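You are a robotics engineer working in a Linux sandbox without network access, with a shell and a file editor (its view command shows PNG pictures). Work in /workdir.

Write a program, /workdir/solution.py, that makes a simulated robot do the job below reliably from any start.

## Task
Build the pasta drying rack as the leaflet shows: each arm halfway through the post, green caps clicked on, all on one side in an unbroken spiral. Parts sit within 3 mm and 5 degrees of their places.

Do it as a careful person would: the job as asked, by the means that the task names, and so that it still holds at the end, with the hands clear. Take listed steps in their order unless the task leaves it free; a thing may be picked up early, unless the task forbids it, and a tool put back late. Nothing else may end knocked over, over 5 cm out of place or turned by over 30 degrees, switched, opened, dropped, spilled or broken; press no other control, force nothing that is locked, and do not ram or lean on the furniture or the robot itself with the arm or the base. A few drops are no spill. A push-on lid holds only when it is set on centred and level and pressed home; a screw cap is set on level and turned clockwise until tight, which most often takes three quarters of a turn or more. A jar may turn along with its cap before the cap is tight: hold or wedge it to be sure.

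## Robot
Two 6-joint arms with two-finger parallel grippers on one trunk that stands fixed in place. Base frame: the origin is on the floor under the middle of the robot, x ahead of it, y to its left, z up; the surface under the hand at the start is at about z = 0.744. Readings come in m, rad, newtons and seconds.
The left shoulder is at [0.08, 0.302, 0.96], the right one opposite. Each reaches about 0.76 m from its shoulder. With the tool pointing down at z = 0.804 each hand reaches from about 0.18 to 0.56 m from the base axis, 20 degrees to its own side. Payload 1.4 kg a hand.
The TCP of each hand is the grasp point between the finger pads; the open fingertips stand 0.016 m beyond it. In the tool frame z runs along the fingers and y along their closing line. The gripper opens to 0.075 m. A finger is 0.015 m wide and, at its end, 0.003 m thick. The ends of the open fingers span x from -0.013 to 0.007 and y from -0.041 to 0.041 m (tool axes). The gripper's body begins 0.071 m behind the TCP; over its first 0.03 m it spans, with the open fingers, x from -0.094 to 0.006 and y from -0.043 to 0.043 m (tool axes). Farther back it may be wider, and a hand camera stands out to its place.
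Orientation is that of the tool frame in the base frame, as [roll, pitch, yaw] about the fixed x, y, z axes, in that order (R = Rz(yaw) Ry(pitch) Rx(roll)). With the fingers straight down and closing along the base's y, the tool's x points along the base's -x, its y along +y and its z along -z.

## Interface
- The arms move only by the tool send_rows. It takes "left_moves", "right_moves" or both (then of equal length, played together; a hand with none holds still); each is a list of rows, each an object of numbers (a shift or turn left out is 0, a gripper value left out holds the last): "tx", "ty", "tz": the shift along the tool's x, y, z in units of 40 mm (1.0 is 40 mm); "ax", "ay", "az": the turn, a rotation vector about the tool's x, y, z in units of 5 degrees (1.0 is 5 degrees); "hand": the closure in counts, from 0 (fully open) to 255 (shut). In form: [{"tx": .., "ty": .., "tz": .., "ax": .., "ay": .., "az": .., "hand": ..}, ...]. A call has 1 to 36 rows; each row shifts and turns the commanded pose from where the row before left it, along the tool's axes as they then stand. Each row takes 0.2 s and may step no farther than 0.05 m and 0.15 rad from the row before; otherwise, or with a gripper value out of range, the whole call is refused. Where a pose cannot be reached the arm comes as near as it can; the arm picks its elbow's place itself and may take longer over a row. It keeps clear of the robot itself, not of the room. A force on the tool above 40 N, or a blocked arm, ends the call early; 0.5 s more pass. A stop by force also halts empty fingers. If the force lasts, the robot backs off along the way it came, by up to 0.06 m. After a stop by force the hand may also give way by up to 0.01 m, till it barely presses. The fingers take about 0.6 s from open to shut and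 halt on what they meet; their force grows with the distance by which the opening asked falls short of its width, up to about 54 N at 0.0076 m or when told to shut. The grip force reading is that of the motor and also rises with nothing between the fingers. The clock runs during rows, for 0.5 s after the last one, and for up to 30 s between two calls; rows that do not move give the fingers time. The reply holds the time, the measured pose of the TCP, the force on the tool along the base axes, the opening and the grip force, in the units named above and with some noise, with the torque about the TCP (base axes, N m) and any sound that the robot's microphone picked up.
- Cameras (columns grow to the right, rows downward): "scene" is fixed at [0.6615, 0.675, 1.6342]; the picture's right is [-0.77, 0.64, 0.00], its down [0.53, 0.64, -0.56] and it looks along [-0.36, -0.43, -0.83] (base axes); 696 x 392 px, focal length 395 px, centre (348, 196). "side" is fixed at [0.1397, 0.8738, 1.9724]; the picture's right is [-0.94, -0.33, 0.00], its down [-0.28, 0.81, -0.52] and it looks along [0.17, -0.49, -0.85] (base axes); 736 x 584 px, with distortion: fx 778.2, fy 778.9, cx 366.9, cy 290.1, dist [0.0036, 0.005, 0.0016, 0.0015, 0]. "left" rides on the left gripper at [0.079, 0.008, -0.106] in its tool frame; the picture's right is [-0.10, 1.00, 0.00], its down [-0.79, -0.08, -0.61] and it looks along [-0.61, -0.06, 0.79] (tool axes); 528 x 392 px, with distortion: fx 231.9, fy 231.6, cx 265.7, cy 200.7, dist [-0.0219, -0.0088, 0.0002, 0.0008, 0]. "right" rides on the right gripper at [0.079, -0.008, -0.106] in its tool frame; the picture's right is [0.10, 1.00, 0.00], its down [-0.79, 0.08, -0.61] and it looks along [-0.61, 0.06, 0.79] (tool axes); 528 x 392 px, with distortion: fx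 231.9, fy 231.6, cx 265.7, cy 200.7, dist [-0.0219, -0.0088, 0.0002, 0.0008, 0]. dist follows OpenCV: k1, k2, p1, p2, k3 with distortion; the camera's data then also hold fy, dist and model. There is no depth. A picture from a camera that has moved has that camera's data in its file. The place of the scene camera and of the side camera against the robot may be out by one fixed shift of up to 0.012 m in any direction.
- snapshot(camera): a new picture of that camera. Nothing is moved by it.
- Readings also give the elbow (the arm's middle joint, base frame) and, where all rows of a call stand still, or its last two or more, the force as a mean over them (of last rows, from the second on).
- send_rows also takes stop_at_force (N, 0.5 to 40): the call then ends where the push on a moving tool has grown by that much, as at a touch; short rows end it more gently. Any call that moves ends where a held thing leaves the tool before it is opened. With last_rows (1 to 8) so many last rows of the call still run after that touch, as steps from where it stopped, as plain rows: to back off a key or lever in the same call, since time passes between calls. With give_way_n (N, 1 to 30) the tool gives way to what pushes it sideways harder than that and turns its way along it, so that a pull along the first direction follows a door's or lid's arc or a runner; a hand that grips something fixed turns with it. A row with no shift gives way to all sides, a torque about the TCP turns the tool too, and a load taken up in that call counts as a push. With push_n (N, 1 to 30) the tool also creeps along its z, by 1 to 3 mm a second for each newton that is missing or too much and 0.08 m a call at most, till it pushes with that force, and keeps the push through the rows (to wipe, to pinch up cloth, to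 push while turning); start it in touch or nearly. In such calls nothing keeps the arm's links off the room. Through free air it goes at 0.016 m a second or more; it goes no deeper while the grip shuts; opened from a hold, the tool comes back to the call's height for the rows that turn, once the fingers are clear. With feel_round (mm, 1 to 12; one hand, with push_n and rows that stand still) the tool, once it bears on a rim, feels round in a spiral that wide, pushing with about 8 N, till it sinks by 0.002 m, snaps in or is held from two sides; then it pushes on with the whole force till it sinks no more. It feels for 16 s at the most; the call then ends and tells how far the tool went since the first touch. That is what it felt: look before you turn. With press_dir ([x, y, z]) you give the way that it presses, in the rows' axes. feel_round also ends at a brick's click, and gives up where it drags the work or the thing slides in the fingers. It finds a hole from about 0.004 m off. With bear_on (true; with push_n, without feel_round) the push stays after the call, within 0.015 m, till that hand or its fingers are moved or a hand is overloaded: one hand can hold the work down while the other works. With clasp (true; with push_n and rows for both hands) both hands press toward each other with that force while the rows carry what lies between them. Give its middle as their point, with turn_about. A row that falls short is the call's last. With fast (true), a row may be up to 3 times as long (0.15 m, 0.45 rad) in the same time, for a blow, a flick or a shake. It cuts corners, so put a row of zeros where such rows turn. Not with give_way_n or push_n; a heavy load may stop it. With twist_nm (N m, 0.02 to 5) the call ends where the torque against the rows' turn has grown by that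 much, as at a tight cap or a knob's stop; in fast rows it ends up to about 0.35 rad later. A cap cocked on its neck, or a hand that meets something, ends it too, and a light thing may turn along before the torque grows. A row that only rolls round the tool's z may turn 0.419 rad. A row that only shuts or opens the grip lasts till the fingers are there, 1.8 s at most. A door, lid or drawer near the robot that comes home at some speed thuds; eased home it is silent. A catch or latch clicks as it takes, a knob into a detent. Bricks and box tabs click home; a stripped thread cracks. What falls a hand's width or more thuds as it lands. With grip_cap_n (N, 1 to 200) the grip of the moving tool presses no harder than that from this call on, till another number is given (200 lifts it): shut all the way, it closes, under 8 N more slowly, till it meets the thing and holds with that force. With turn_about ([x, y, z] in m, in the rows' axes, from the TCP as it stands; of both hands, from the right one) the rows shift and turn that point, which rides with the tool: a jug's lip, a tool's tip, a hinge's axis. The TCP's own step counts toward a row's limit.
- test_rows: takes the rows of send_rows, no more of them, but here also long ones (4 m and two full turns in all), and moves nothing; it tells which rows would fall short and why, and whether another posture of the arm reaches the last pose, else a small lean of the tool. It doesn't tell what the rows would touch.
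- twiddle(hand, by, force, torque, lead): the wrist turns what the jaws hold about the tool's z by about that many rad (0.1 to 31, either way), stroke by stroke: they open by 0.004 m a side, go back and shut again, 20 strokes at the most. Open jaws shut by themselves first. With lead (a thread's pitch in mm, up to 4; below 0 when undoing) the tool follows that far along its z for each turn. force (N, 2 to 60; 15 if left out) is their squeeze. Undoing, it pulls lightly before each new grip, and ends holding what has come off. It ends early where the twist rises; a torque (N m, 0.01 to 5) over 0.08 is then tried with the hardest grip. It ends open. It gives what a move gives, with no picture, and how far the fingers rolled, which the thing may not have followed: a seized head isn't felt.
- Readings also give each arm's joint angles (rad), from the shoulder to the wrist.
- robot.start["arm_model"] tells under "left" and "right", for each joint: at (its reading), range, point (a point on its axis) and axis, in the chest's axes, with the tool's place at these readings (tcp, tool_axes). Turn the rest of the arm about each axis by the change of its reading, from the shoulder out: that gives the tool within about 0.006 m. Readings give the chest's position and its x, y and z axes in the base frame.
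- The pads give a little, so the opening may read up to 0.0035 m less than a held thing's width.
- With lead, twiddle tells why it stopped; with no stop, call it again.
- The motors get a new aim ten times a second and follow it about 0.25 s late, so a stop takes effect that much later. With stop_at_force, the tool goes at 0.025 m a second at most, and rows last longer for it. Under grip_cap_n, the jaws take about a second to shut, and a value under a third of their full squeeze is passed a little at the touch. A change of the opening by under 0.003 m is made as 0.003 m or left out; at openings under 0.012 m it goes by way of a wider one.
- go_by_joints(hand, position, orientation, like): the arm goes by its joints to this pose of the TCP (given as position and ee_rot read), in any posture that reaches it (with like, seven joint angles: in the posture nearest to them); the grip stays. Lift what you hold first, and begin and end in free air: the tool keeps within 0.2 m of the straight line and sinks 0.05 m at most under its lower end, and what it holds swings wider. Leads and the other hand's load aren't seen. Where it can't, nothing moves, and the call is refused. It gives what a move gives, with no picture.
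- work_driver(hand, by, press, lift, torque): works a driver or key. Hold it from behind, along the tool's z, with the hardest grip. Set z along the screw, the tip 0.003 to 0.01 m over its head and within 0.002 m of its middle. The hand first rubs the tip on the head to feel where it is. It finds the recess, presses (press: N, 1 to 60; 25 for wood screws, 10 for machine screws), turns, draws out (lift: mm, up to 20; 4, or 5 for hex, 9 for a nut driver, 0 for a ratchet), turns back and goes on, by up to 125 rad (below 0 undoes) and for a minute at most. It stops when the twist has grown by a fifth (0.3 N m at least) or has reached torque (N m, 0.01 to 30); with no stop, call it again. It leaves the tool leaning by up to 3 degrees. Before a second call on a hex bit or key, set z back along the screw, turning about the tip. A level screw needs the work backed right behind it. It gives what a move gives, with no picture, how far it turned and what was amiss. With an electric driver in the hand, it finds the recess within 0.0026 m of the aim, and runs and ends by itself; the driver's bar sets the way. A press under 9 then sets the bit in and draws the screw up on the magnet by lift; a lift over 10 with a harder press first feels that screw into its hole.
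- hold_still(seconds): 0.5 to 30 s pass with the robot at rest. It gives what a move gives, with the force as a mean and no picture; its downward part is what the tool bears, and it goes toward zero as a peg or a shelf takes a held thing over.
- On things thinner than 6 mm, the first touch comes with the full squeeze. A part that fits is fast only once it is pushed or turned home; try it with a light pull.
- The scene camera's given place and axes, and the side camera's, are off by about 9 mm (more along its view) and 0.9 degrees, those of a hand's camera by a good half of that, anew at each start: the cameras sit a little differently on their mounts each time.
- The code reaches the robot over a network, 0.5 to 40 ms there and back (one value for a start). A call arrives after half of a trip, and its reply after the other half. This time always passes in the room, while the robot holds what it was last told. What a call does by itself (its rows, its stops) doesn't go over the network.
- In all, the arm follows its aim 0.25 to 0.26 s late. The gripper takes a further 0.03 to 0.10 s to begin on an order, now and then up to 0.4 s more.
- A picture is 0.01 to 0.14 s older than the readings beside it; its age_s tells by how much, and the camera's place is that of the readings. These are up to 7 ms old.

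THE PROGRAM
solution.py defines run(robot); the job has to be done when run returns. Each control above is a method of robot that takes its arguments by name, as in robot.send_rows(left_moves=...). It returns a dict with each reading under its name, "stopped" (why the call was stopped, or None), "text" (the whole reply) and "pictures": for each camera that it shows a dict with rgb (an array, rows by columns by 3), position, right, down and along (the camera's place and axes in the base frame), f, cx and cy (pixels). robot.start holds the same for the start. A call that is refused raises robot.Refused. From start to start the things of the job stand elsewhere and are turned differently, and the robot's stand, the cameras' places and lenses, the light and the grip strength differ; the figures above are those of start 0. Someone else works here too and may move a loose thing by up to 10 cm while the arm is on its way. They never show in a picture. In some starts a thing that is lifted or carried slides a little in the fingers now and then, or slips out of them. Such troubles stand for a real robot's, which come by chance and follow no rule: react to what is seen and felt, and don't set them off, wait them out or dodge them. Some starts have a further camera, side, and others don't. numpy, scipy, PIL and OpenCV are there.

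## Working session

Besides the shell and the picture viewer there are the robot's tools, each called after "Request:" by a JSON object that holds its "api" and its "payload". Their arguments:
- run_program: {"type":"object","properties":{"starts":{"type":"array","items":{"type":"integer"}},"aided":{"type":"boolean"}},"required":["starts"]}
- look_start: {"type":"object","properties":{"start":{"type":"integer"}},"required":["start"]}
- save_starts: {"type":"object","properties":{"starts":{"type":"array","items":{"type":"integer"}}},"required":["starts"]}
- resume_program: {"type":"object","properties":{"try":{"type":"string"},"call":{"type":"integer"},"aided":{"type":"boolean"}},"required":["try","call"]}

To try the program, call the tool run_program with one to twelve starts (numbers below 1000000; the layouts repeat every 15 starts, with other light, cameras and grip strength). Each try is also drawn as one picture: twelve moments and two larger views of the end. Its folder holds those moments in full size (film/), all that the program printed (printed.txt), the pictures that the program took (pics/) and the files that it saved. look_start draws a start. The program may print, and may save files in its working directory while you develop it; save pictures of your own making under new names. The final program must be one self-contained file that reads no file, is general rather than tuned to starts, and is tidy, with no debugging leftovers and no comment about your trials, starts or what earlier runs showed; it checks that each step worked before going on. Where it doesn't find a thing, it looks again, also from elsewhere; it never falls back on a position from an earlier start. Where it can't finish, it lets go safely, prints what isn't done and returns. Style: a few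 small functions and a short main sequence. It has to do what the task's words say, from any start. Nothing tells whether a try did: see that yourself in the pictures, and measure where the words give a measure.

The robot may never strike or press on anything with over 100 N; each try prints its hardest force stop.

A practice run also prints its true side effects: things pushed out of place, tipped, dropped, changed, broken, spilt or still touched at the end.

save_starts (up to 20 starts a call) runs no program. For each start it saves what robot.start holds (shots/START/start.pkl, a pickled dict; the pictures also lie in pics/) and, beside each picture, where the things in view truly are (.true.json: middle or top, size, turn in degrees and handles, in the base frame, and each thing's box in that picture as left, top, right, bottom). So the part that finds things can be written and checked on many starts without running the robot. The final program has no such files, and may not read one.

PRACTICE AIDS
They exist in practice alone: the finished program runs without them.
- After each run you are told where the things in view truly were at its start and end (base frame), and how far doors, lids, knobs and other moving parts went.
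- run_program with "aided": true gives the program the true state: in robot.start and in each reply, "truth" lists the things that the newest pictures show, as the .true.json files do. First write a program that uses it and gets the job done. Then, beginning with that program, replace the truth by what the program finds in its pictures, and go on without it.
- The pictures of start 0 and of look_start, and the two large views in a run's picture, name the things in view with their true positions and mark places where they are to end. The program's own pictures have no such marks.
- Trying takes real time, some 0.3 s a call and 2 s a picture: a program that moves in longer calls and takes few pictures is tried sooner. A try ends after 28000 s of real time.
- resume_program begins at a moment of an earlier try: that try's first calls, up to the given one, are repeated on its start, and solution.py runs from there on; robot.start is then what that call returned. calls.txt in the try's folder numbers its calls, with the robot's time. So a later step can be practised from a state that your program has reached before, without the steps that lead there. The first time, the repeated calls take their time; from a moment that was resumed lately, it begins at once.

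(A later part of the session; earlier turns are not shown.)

```bash
cd /workdir && ls && ls src dev && wc -l src/*.py
```

```text
__pycache__
dev
pics
runs
shots
solution.py
src
start0
tmp
dev:
__pycache__
acc.py
all.sh
build.py
cal.py
calls.py
cfg.py
chk.py
e
ed.py
fitkin.py
geo.py
harness.py
kin.py
lay.py
lay2.py
log.sh
mock.py
moved.py
ov.py
sheet.py
slips.py
sol.py
t1.py
t10.py
t11.py
t12.py
t13.py
t14.py
t15.py
t16.py
t17.py
t18.py
t19.py
t2.py
t20.py
t21.py
t22.py
t23.py
t24.py
t25.py
t26.py
t27.py
t3.py
t30.py
t31.py
t32.py
t33.py
t34.py
t35.py
t36.py
t4.py
t5.py
t6.py
t7.py
t8.py
t9.py
view.py
zoom.py

src:
a_geometry.py
b_shapes.py
c_vision.py
d_armmodel.py
e_find.py
f_plan.py
g_rig.py
h_survey.py
i_handling.py
j_post.py
k_arms.py
l_caps.py
m_main.py
z_dev.py
   109 src/a_geometry.py
   124 src/b_shapes.py
   384 src/c_vision.py
   121 src/d_armmodel.py
   118 src/e_find.py
   119 src/f_plan.py
   180 src/g_rig.py
    70 src/h_survey.py
   195 src/i_handling.py
   160 src/j_post.py
   207 src/k_arms.py
   212 src/l_caps.py
    88 src/m_main.py
     2 src/z_dev.py
  2089 total
```

```bash
cd /workdir && cat src/g_rig.py src/h_survey.py
```

```text
# ---------------------------------------------------------------- moving and looking

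ARMS, CAPS = [f"arm {k}" for k in range(6)], [f"cap {k}" for k in range(6)]
LYING = pose(turn=np.pi / 2 * Y)
PLAY_ON_REST = spread((0.3, 0.5, 2.5), (0.3, 0.1, 0.1))
EMPTY = 0.006


def rows_between(A, B):
    """The fewest rows that lead from one tool pose to another."""
    count = int((norm(offset(A, B).reshape(2, 3), axis=1) / [0.049, 0.148]).max()) + 1
    stations = [between(A, B, share) for share in np.linspace(0, 1, count + 1)]
    steps = [offset(A, B) / np.repeat([0.04, 5 * DEG], 3) for A, B in zip(stations, stations[1:])]
    return [dict(zip(("tx", "ty", "tz", "ax", "ay", "az"), step.tolist())) for step in steps]


def paced(hand, path, speed):
    """Joint angles, one set for each row, along a finely divided path; it starts and ends gently."""
    tools = [link_poses(FOOT[hand], q)[-1] for q in path]
    steps = np.array([norm(offset(A, B).reshape(2, 3), axis=1) for A, B in zip(tools, tools[1:])])
    done = np.r_[0, np.cumsum((steps / [0.2 * speed, 0.62 * speed]).max(1) + 1e-6)]
    index = np.arange(1, int(done[-1] + min(done[-1], 2)) + 2)
    share = np.cumsum(np.minimum(np.minimum(index, index[::-1]), 3))
    return np.array([np.interp(done[-1] * share / share[-1], done, angles) for angles in np.transpose(path)]).T


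class Rig:
    """The robot, together with what it knows of itself and of the things on the table."""

    def __init__(self, robot):
        self.robot, self.reply, self.world, self.terrain = robot, robot.start, World(), Terrain()
        self.casts, self.limbs, self.threaded, self.spot, self.clicked = {}, {}, {}, None, False
        for camera, data in robot.start["pictures"].items():
            self.casts[camera], given = colour_cast(data), Picture(camera, data).given_pose
            if camera in HANDS:
                self.limbs[camera] = Limb(self.world, camera, tool_reading(robot.start, camera), given)
            else:
                self.world.put(camera + " camera", None, given, spread(10, 0.7))
        self.world.put("trunk", None, pose(), shape=TRUNK)
        self.world.put("table", None, pose(0.742 * Z), spread(8 * Z, 0))
        for name, shape in {"base": BASE, "post": POST, "post rest": POST_REST, "arm rest": ARM_REST,
                            **dict.fromkeys(CAPS, CAP)}.items():
            self.world.put(name, "table", NOWHERE, shape=shape)
        for i, name in enumerate(ARMS):
            place = pose(np.array([0, 45 * (2.5 - i), 20]) * MM) @ LYING
            self.world.put(name, "arm rest", place, PLAY_ON_REST, ARM)
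            self.world.seat(name, "arm rest", place, PLAY_ON_REST)

    def held(self, hand):
        return next(iter(self.world.on(hand)), None)

    def take_in(self, reply):
        self.reply = reply
        self.clicked |= "snap" in reply["text"] or "click" in reply["text"]
        for hand, limb in self.limbs.items():
            limb.width = reply[hand + "_grip_width"]
            limb.follow(tool_reading(reply, hand))

    def reset_aim(self, hand):
        """Rows count from the motors' last aim; where that is in doubt, it is set to where the arm is."""
        limb = self.limbs[hand]
        limb.aim, limb.aim_known, limb.push = tool_reading(self.reply, hand), True, TOUCHING
        with contextlib.suppress(self.robot.Refused):
            self.take_in(self.robot.go_by_joints(hand=hand, position=list(self.reply[hand + "_position"]),
                                                 orientation=list(self.reply[hand + "_ee_rot"])))

    def send(self, rows):
        """Plays the rows of one hand or both."""
        self.take_in(self.robot.send_rows(**{hand + "_moves": rows[hand] for hand in rows}))
        for hand in rows:
            self.limbs[hand].aim_known &= not self.reply["stopped"] and "out of reach" not in self.reply["text"]
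        for hand, limb in self.limbs.items():
            if self.held(hand) and limb.width < EMPTY:
                raise Setback(f"{self.held(hand)} slipped out of the {hand} hand")
        if self.reply["stopped"]:
            raise Setback("an arm was stopped on its way")

    def drive(self, aims):
        """Sends the motors of one arm or both through these sets of angles."""
        rows = {}
        for hand, angles in aims.items():
            tools = [self.limbs[hand].aim] + [link_poses(FOOT[hand], q)[-1] for q in angles]
            rows[hand], self.limbs[hand].aim = sum(map(rows_between, tools, tools[1:]), []), tools[-1]
        count = max(map(len, rows.values()))
        for first in range(0, count, 36):
            self.send({hand: (rows[hand] + [{}] * count)[first:min(first + 36, count)] for hand in rows})

    def follow(self, paths, pushes):
        """Drives along paths of joint angles; a hand with a push bears on something."""
        for hand in paths:
            if not self.limbs[hand].aim_known:
                self.reset_aim(hand)
        self.drive({hand: self.limbs[hand].aims(path, pushes.get(hand)) for hand, path in paths.items()})
        for hand in paths:
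            limb = self.limbs[hand]
            if span(limb.q, limb.wanted) > (0.07 if pushes.get(hand) else 0.025):
                limb.aim_known = False
                raise Setback(f"the {hand} arm did not get where it was sent")
            if not pushes.get(hand):
                limb.learn_drift()

    def space(self, hand, **options):
        return Space(self.limbs[hand], self.terrain, **options)

    def travel(self, hand, T):
        """Brings the tool to a pose by a way that keeps clear of everything."""
        limb = self.limbs[hand]
        route, limb.refuge = self.space(hand).route(limb.angles(T)), None
        limb.aim_known &= span(limb.q, limb.wanted) < 0.01
        if span(route[0], route[-1]) > 0.008:
            rows = [paced(hand, np.linspace(a, b, 20), 0.21) for a, b in zip(route, route[1:])]
            self.follow({hand: np.vstack(rows)}, {})
        limb.refuge = T

    def glide(self, hand, *poses, speed=0.08, push=None):
        """Moves the tool through these poses on straight lines."""
        self.follow({hand: paced(hand, self.limbs[hand].line(poses), speed)}, {hand: push})

    def settle(self, hand, T, place, tolerance):
        """Nudges the tool toward T until it is off, at the given place and along its axes, by less than tolerance."""
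        for attempt in range(10):
            miss = offset(place, self.world[hand] @ inv(T) @ place)[:3] / MM
            LOG('   settle', hand, miss)  # DEV
            if norm(miss / tolerance) < 1 + attempt / 8:
                break
            self.glide(hand, T)

    def grip(self, hand, width):
        """Opens or shuts the fingers; gives the opening that they come to."""
        closure = {"hand": float(np.clip(255 * (1 - width / 0.075), 0, 255))}
        self.limbs[hand].shut = width == 0
        self.send({hand: [closure, closure]})
        return self.limbs[hand].width

    def picture(self, camera):
        picture = Picture(camera, self.robot.snapshot(camera=camera)["pictures"][camera], self.casts[camera])
        if camera in HANDS:
            self.limbs[camera].follow(picture.given_pose @ inv(self.limbs[camera].mount))
        return picture

    def check(self, camera, names, moved=1.0, if_in_view=False):
        """Fits all parts to a new picture. The named ones, which may have moved by so many mm, must show."""
        world, picture = self.world, self.picture(camera)
        if if_in_view:
            names = [name for name in names if len(Outline(world, picture, [name]).pixels) >= 10]
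        world.unsettle(names, moved)
        shares = fit(world, picture, world.parts())
        for name in names:
            if shares.get(name, 0) < 0.5 and not fit_nearby(world, picture, name):
                raise Setback(name + " did not show where expected")
        return picture

    def look_from(self, hand, name, points, distances=(0.18, 0.23, 0.3), pitches=(0, 20, 40, 58, 74), earlier=(), reserved=()):
        """Takes a hand's camera where it sees these points of a rod, across the rod and the earlier views."""
        points, axis = apply(self.world[name], points), self.world[name][:3, 2]
        limb, space, target = self.limbs[hand], self.space(hand, reserved=reserved), points.mean(0)
        others = self.world.copy()
        others.put(hand + " foot", None, NOWHERE)
        for part in others.parts(name):
            others.frames[part].shape = None
        views = []
        for distance, yaw, pitch, aside in itertools.product(distances, range(-140, 141, 20), pitches, (-25, 0, 25)):
            gaze = tool_pose(target, yaw * DEG, pitch * DEG) @ pose(-distance * Z)
            T = gaze @ pose(turn=aside * DEG * X) @ pose(turn=16 * DEG * Y) @ pose(-limb.mount[:3, 3])
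            q = limb.angles(T)
            if leeway(q) > 0.08:
                rays = np.array([gaze[:3, 3], *earlier]) - target
                knowledge = sum((np.eye(3) - np.outer(unit(ray), unit(ray))) / (ray @ ray) for ray in rays)
                doubt = np.sqrt(np.trace(inv(knowledge + 1e3 * np.outer(axis, axis) + 8 * np.eye(3))))
                views.append((doubt + 0.05 * span(q, limb.q) + 0.0004 * abs(aside) + 0.05 * (gaze[:3, 2] @ axis) ** 2, T))
        for _, T in sorted(views, key=lambda view: view[0]):
            others.put(hand, None, T)
            camera = others[hand + " camera"]
            x, y, z = apply(inv(camera), points).T
            framed = (np.abs(x) < 0.95 * z) & (np.abs(y) < 0.72 * z)
            if framed.all() and not others.hidden(camera[:3, 3], points).any() and space.merit(T) > 0.012:
                self.travel(hand, T)
                break
        else: LOG('  best', 'NO VIEW ' + name, (0, 0))  # DEV
        return self.world[hand + " camera"][:3, 3]
# ---------------------------------------------------------------- the survey

def end_for_end(stances):
    return [pose(turn=turn * Z) @ stance for stance in stances for turn in (0, np.pi)]


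def lying_post(height, rolls):
    return end_for_end([pose(height * MM * Z) @ LYING @ pose((TENON_LENGTH - POST_TOP) / 2 * MM * Z, roll * DEG * Z)
                        for roll in rolls])


HALF_TURN = np.arange(0, 180, 4) * DEG
AS_LAID_OUT = {"arm rest": (end_for_end([pose()]), HALF_TURN),
               "base": ([pose(BASE_THICK * MM * Z)], HALF_TURN[:23]),
               "post": (lying_post(33, (0, 90)), HALF_TURN),
               **dict.fromkeys(CAPS, ([pose(CAP_HALF * MM * Z)], [0]))}
SIDE = {LEFT: 1, RIGHT: -1}
LOOKOUTS = [(0, 0.27, 1.08, 72), (-25, 0.4, 1.1, 60), (10, 0.42, 1.08, 62), (-40, 0.3, 1.04, 80),
            (30, 0.28, 1.04, 80), (-10, 0.48, 1.02, 66)]


def lookout(hand, outward, reach, height, pitch):
    """A tool pose high over the table, turned outward from straight ahead."""
    yaw = SIDE[hand] * outward * DEG
    return tool_pose(FOOT[hand][:3, 3] * [1, 1, 0] + [reach * np.cos(yaw), reach * np.sin(yaw), height], yaw, pitch * DEG)


def park(rig, *hands):
    for hand in hands:
        rig.travel(hand, lookout(hand, 20, 0.23, 1.06, 76))


def missing(world, names):
    return [name for name in names if world[name][0, 3] < -1]


def loose_things(world):
    return {name: stances for name, stances in AS_LAID_OUT.items() if world.frames[name].parent == "table" and world.parts(name)}


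def study(rig, picture, wanted):
    """Sets a picture's camera by the things already known, then looks in it for the missing ones."""
    world = rig.world
    shares = fit(world, picture, world.parts())
    camera_set = max(shares.values(), default=0) >= 0.5
    for name in wanted:
        parts, steep = world.parts(name), unit(world[picture.camera][:3, 3] - world[name][:3, 3])[2] > 0.6
        if camera_set and steep and np.mean([shares.get(part, 1) for part in parts]) < 0.4 and in_view(world, picture, parts[0]) > 0.7:
            LOG('   forget', name)  # DEV
            world.put(name, "table", NOWHERE)
    for name in missing(world, wanted):
        if name not in CAPS or name == missing(world, CAPS)[0]:
            camera_set |= find(world, picture, name, *wanted[name])
    if camera_set:
        rig.terrain.add(world, picture)


def survey(rig, wanted, least_views=0):
    """Looks from more and more places until the wanted things are found."""
    park(rig, *HANDS)
    for camera in sorted(rig.casts, key=lambda camera: (camera in HANDS, camera)):
        study(rig, rig.picture(camera), wanted)
    for count, (place, hand) in enumerate(itertools.product(LOOKOUTS, HANDS)):
        if count >= least_views and not missing(rig.world, wanted):
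            return
        if rig.space(hand).merit(lookout(hand, *place)) > 0.01:
            rig.travel(hand, lookout(hand, *place))
            study(rig, rig.picture(hand), wanted)
    if missing(rig.world, wanted):
        raise Setback("not found: " + ", ".join(missing(rig.world, wanted)))
```

```bash
cd /workdir && cat src/i_handling.py src/j_post.py
```

```text
# ---------------------------------------------------------------- taking and letting go

OPENING, POST_OPENING = 0.044, 0.068
OTHER = {LEFT: RIGHT, RIGHT: LEFT}


def opening(name):
    return POST_OPENING if name == "post" else OPENING


def best_of(options, merit, what, enough=0.02):
    """The option with the most merit beyond its cost; options come as (cost, option)."""
    best, best_value = None, -np.inf
    for cost, option in sorted(options, key=lambda pair: pair[0]):
        if enough - cost <= best_value:
            break
        value = min(merit(option), enough)
        if value > 0.003 and value - cost > best_value:
            best, best_value = option, value - cost
            note = round(value / MM), round(cost / MM)  # DEV
    if best is None:
        raise NoWay("no way to " + what)
    LOG('  best', what, note)  # DEV
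    return best


def best_roll(space, poses, what, enough=0.02):
    """The roll of a round thing, in degrees, that makes the tool poses which depend on it easiest."""
    rolls = [(-0.004 * leeway(space.limb.angles(poses(roll)[0])), roll) for roll in range(0, 360, 10)]
    return best_of(rolls, lambda roll: space.merit(*poses(roll)), what, enough)


def rod_grasp(along, pitch, roll, pinch=PINCH / 2):
    """A tool pose, in a rod's frame, that pinches it so far along it, leaning toward its far end."""
    return pose(along * MM * Z, roll * DEG * Z) @ pose(turn=pitch * DEG * Y) @ pose(-pinch)


def from_the_top(T):
    """The roll, in degrees, with which a grasp comes down on a rod that has this pose."""
    return heading(-T[2, :2]) / DEG


def holding(world, hand, name, grasp):
    """The world as it would be with this thing in the hand."""
    world = world.copy()
    world.put(name, hand, inv(grasp))
    return world


def tool_for(world, hand, name, wanted):
    """The tool pose that gives the thing in the hand the wanted pose."""
    return wanted @ inv(world[name]) @ world[hand]


def later_space(rig, hand, world, width=OPENING):
    """The room for the open hand, leaving aside its load and the other arm, which will make way."""
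    return rig.space(hand, world=world, width=width, without=[*world.parts(hand), *world.bodies(OTHER[hand] + " foot")])


def picking_merit(space, T):
    return space.merit(raised(T, 0.008), backed(T), raised(T))


def take_hold(rig, hand, name, grasp):
    """Shuts the fingers on a thing, looking on the way whether it is still in its place."""
    world = rig.world
    rig.grip(hand, opening(name))
    for moved in (2, 1):
        rig.travel(hand, backed(world[name] @ grasp))
        rig.check(hand, [name], moved, if_in_view=True)
        if norm(offset(world[hand], backed(world[name] @ grasp))[:3]) < 0.012:
            break
    rig.glide(hand, backed(world[name] @ grasp, 0.025), speed=0.05)
    rig.check(hand, [name], 0.5, if_in_view=True)
    rig.glide(hand, world[name] @ grasp, speed=0.05)
    rig.settle(hand, world[name] @ grasp, world[name] @ grasp, (2, 1, 1.5))
    if not EMPTY < rig.grip(hand, 0) < (2 * (POST_RADIUS if name == "post" else CAP_RADIUS) + 2) * MM:
        raise Setback(f"the {hand} fingers did not get hold of {name}")


def centre_in_fingers(world, hand, name):
    """Takes in that the pads hold a round thing squarely and midway between them."""
    world.attach(name, hand)
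    world.loosen(name, spread((0.7, 2, 0.7), (2, 1, 2)), about=world[hand] @ pose(PINCH))
    held = inv(world[hand]) @ world[name]
    axis = held[:3, 2]
    pinched = held[:3, 3] + axis * ((PINCH - held[:3, 3]) @ axis)
    squared = pose(pinched * [1, 0, 1], np.cross(axis, unit(axis * [1, 0, 1]))) @ pose(-pinched)
    world.constrain(name, hand, world[hand] @ squared @ held, spread((99, 0.3, 99), (0.3, 99, 99)),
                    world[hand] @ pose(pinched, np.arctan2(axis[0], axis[2]) * Y))


def pick(rig, hand, name, grasp):
    """Takes a thing off the table or its rest."""
    take_hold(rig, hand, name, grasp)
    rig.world.frames[name].seat = None
    centre_in_fingers(rig.world, hand, name)
    withdraw(rig, hand, raised(rig.world[hand]))


def withdraw(rig, hand, T):
    rig.limbs[hand].refuge = T
    rig.glide(hand, T)


def let_go(rig, hand):
    """Eases any push, opens the fingers and draws them back."""
    world, limb, name = rig.world, rig.limbs[hand], rig.held(hand)
    if limb.push[1].any() or not limb.aim_known:
        rig.glide(hand, world[hand], push=TOUCHING)
    if name:
        seat = world.frames[name].seat
        world.attach(name, seat[0] if seat else "table")
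        world.unsettle([name], 1.5)
    rig.grip(hand, POST_OPENING if limb.width > 0.03 else OPENING)
    withdraw(rig, hand, backed(world[hand]))


def feel_in(rig, hand, camera, target, entry, tip, depth, force):
    """Dabs the held thing at an opening until it goes in; there its frame tip meets the target's frame entry."""
    world, name = rig.world, rig.held(hand)
    for attempt in range(12):
        aside = 0.7 * np.sqrt(max(attempt - 2, 0)) * np.array([np.cos(2.4 * attempt), np.sin(2.4 * attempt), 0])

        def tool(deep, twist=0):
            place = pose((aside + deep * Z) * MM, twist * DEG * Z)
            return tool_for(world, hand, name, world[target] @ entry @ place @ inv(tip))

        rig.glide(hand, tool(-5))
        rig.check(camera, [name, target], 1.5 if attempt else 0.5)
        rig.settle(hand, tool(-3), world[target] @ entry, (0.8, 0.8, 2))
        before = offset(world[target] @ entry, world[name] @ tip)  # DEV
        rig.glide(hand, tool(3), push=TOUCHING)
        touch = offset(world[target] @ entry, world[name] @ tip)  # DEV
        push = (world[name] @ tip)[:3, 3], force * (world[target] @ entry)[:3, 2]
        rig.glide(hand, tool(3, 3), tool((3 + depth) / 2, -3), tool(depth), push=push)
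        blind = offset(world[target] @ entry, world[name] @ tip)  # DEV
        rig.check(camera, [name, target], 3)
        reached = offset(world[target] @ entry, world[name] @ tip)
        LOG('   dab', before[:3] / MM, touch[:3] / MM, blind[:3] / MM, reached / spread(1, 1))  # DEV
        if reached[2] > 3.5 * MM and norm(reached[:2]) < 6 * MM:
            return
    raise Setback(f"{name} and {target} did not go together")


def hand_over(rig, giver, grasp):
    """Passes a rod from one hand to the other, which takes it with this grasp, from whichever side suits."""
    world, name, taker = rig.world, rig.held(giver), OTHER[giver]
    shape, grasps = world.frames[name].shape, {giver: inv(world[name]) @ world[giver], taker: grasp}

    def tool(space, place):
        def poses(roll):
            T = place @ pose(turn=roll * DEG * Z) @ grasps[space.limb.hand]
            return T, backed(T)
        return poses(best_roll(space, poses, "hand over " + name))[0]

    across = pose(turn=np.sign(grasps[RIGHT][2, 3] - grasps[LEFT][2, 3]) * np.pi / 2 * X)
    across = across @ pose(-(grasps[LEFT][2, 3] + grasps[RIGHT][2, 3]) / 2 * Z)
    places = [(0.01 * (z - x), pose([x, 0, z]) @ across) for x in (0.38, 0.33) for z in (0.95, 1.03, 1.12)]
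    park(rig, taker)
    space = rig.space(giver, width=opening(name))
    place = best_of(places, lambda place: Group([(shape, place)]).gap(space.things, 0.06), "hand over " + name, 0.06)
    rig.travel(giver, tool(space, place))
    rig.check(giver, [name], 3)
    take_hold(rig, taker, name, inv(world[name]) @ tool(rig.space(taker, width=opening(name)), world[name]))
    centre_in_fingers(world, taker, name)
    let_go(rig, giver)
    park(rig, giver)


def bare_places(rig, name, stance, near, barred=False):
    """Poses, with their costs, in which a thing can rest on a bare part of the table near a point."""
    world = rig.world
    busy = grown(footprint(world.bodies("table").values()) | ~rig.terrain.bare, 0.025) | barred
    spots = GRID[::4, ::4][~busy[::4, ::4]]
    places = [(0.03 * norm(spot - near), world["table"] @ pose([*spot, 0], turn * DEG * Z) @ stance)
              for spot in spots[np.argsort(norm(spots - near, axis=1))[:300]] for turn in range(0, 360, 15)]
    return [(cost, T) for cost, T in places if not busy[cells(apply(T, world.frames[name].shape.points))].any()]


def put_down(rig, hand, places):
    """Sets the held thing down in the best of these places."""
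    world, limb, name = rig.world, rig.limbs[hand], rig.held(hand)
    space, grasp = rig.space(hand, width=opening(name), without=[name]), inv(world[name]) @ world[hand]
    places = [(cost + 0.002 * np.abs(limb.angles(place @ grasp)[4:]).sum(), place) for cost, place in places]
    place = best_of(places, lambda place: picking_merit(space, place @ grasp), "put down " + name, 0.007)
    rig.travel(hand, tool_for(world, hand, name, raised(place)))
    rig.check(hand, [name], 3)
    rig.glide(hand, tool_for(world, hand, name, raised(place, 0.008)))
    rig.glide(hand, tool_for(world, hand, name, raised(place, -0.003)), speed=0.02, push=TOUCHING)
    rests = inv(world["table"]) @ place
    rests[:2, 3] = world[name][:2, 3]
    world.put(name, "table", rests)
    let_go(rig, hand)
    rig.check(hand, [name], 4)
# ---------------------------------------------------------------- the post

POST_PINCH = np.array([-0.004, 0, -0.001])
TENON_TIP = pose(-TENON_LENGTH * MM * Z, np.pi * X)
PLAY_IN_SOCKET = spread((0.4, 0.4, 0.5), (0.8, 0.8, 2))
RACK_RADIUS = np.sqrt(2) * BASE_HALF * MM
HANDY_SPOT, HANDY_HEADING = np.array([0.48, 0.01]), 78 * DEG


def hole(k):
    """The pose that arm k is to have in the post's frame."""
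    return pose(HOLE_HEIGHTS[k] * MM * Z, HOLE_TURNS[k] * Z) @ LYING


def hole_heading(post, k):
    return heading((post @ hole(k))[:3, 2])


def over_socket(quarter, gap=-TENON_LENGTH):
    return pose((TENON_LENGTH + gap) * MM * Z, quarter * np.pi / 2 * Z)


def seating_poses(world, grasp, quarter):
    over, home = (world["base"] @ over_socket(quarter, gap) @ grasp for gap in (25, -TENON_LENGTH))
    return over, home, backed(home)


def seating_merit(rig, hand, grasp):
    room = later_space(rig, hand, holding(rig.world, hand, "post", grasp), POST_OPENING)
    return max(room.merit(*seating_poses(rig.world, grasp, quarter)) for quarter in range(4))


def take_post(rig):
    """Takes the post, if it can be done with a grasp that can also seat it."""
    world, spaces = rig.world, {hand: rig.space(hand, width=POST_OPENING) for hand in HANDS}

    def merit_now(option):
        return picking_merit(spaces[option[0]], world["post"] @ option[1])

    def merit(option):
        return merit_now(option) > 0 and min(merit_now(option), seating_merit(rig, *option) - 0.004)

    options = [((abs(along - 140) + abs(pitch - 95) + 50 * (hand == RIGHT)) * 1e-4,
                (hand, rod_grasp(along, pitch, from_the_top(world["post"]), POST_PINCH)))
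               for hand in HANDS for along in (100, 115, 130, 145, 160) for pitch in range(45, 121, 5)]
    world.loosen("post", spread(0, 3 * Z))
    try:
        hand, grasp = best_of(options, merit, "take the post", 0.012)
    except NoWay:
        hand, grasp = best_of(options, merit_now, "take the post", 0.012)
    pick(rig, hand, "post", grasp)


def seat_post(rig, hand):
    world, room, watcher = rig.world, later_space(rig, hand, rig.world, POST_OPENING), OTHER[hand]
    grasp = inv(world["post"]) @ world[hand]
    quarters = [(0.005 * abs(wrap(hole_heading(world["base"] @ over_socket(quarter), 0) - HANDY_HEADING, np.pi)), quarter)
                for quarter in range(4)]
    quarter = best_of(quarters, lambda quarter: room.merit(*seating_poses(world, grasp, quarter)), "seat the post", 0.03)

    def tool(gap):
        return tool_for(world, hand, "post", world["base"] @ over_socket(quarter, gap))

    rig.travel(hand, tool(25))
    rig.check(hand, ["post"], 4)
    eyes, way = [], rig.space(hand).swept(*seating_poses(world, grasp, quarter))
    for gap in (10, 6):
        eyes = [rig.look_from(watcher, "post", [TENON_TIP[:3, 3]], pitches=(22, 35, 50), earlier=eyes, reserved=way)]
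        rig.check(watcher, ["base", "post"], 0.3)
        rig.glide(hand, tool(gap))
    feel_in(rig, hand, watcher, "base", over_socket(quarter, 0) @ TENON_TIP, TENON_TIP, depth=3, force=2.5)
    for force in (0, 10, 0):
        rig.glide(hand, tool(-TENON_LENGTH), speed=0.04, push=(apply(world[hand], POST_PINCH), -force * Z))
    quarter += 2 * (not -35 * DEG < hole_heading(world["post"], 0) < 145 * DEG)
    world.put("post", "base", over_socket(quarter), PLAY_IN_SOCKET)
    world.seat("post", "base", over_socket(quarter), PLAY_IN_SOCKET)
    let_go(rig, hand)
    world.loosen("post", spread(4 * Z, 0))
    fit(world, rig.picture(watcher), ["base", "post"])
    LOG('post miss', offset(over_socket(quarter), world.frames["post"].local) / spread(1, 1))  # DEV


def mount_post(rig):
    """Seats the post; a hand that cannot do so with the grasp that it has passes it to the other."""
    world = rig.world
    if "post" in world.on("table"):
        take_post(rig)
    for _ in range(3):
        hand = world.frames["post"].parent
        if hand in HANDS:
            grasp = inv(world["post"]) @ world[hand]
            if seating_merit(rig, hand, grasp) > 0.004:
                seat_post(rig, hand)
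            else:
                hand_over(rig, hand, rod_grasp(*((125, 92) if grasp[2, 3] > 0.18 else (240, 115)), 0, POST_PINCH))
    if "post" not in world.on("base"):
        raise Setback("the post is not in the base")
    park(rig, RIGHT)


def work_spot(rig):
    """The nearest place between the arms where the rack has room to turn."""
    world = rig.world
    others = [body for name, body in world.bodies("table").items() if name not in CAPS + ["post"] + world.parts("base")]
    room = distance_to(footprint(others) | (rig.terrain.height > 0.03)) - RACK_RADIUS
    cost = np.maximum(norm(GRID - HANDY_SPOT, axis=2), 0.04) + 0.3 * norm(GRID - world["base"][:2, 3], axis=2)
    cost += 8 * np.maximum(0.012 - room, 0) + 8 * np.maximum(0.115 - rig.terrain.inland, 0)
    LOG('spot', GRID.reshape(-1, 2)[cost.argmin()] / MM, round(room.flat[cost.argmin()] / MM), round(rig.terrain.inland.flat[cost.argmin()] / MM))  # DEV
    return GRID.reshape(-1, 2)[cost.argmin()]


def racks_ground(rig):
    """The cells that the base slides over, and those that the finished rack screens from the left arm."""
    way = hull(footprint([(BASE, pose([*share * (rig.spot - rig.world["base"][:2, 3]), 0]) @ rig.world["base"])
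                          for share in (0, 1)]))
    rays, rack = GRID - FOOT[LEFT][:2, 3], rig.spot - FOOT[LEFT][:2, 3]
    nearest = unit(rays) * np.clip(unit(rays) @ rack, 0, norm(rays, axis=2))[..., None]
    return grown(way, 0.025) | (norm(nearest - rack, axis=2) < 0.19)


def hold_post(rig, *shifts):
    """Grips the standing post low down, in a way that allows for these shifts."""
    world, space = rig.world, rig.space(LEFT, width=POST_OPENING)
    free = rig.space(LEFT, width=POST_OPENING, without=world.parts("base"))

    def merit(grasp):
        T = world["post"] @ grasp
        later = [free.merit(pose(shift) @ T, pose(shift) @ backed(T)) for shift in shifts]
        return min([space.merit(T, backed(T, 0.025), backed(T)), *later])

    facing = heading(apply(inv(world["post"]), FOOT[LEFT][:3, 3])) / DEG + 180
    grasps = [(along * 1e-4 + abs(aside) * 4e-5, rod_grasp(along, 90 + pitch, facing + aside, POST_PINCH))
              for along, pitch in ((45, 35), (60, 28), (80, 20), (100, 12)) for aside in range(-60, 61, 15)]
    take_hold(rig, LEFT, "post", best_of(grasps, merit, "hold the post", 0.014))


def slide_rack(rig):
    """Slides the rack by its post to where both hands can work on it."""
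    world = rig.world
    if norm(rig.spot - world["base"][:2, 3]) < 0.012:
        return
    hold_post(rig, np.r_[rig.spot - world["base"][:2, 3], 0])
    for _ in range(4):
        way, pinch = np.r_[rig.spot - world["base"][:2, 3], 0], apply(world[LEFT], POST_PINCH)
        LOG('slide', way / MM)  # DEV
        if norm(way) < 0.008:
            break
        rig.glide(LEFT, pose(way) @ world[LEFT], speed=0.06, push=(pinch, 8 * unit(way)))
        rig.glide(LEFT, world[LEFT], push=TOUCHING)
        move_rack(world, apply(world[LEFT], POST_PINCH) - pinch, 0)
        rig.check(LEFT, ["post", "base"], 5)
    let_go(rig, LEFT)
    rig.check(LEFT, ["post", "base"], 2)


def move_rack(world, shift, turn):
    """Takes in that the rack has slid and turned on the table."""
    frame = world.frames["base"]
    frame.local, world.known = pose(shift * (X + Y)) @ frame.local @ pose(turn=turn * Z), {}
    return world
```

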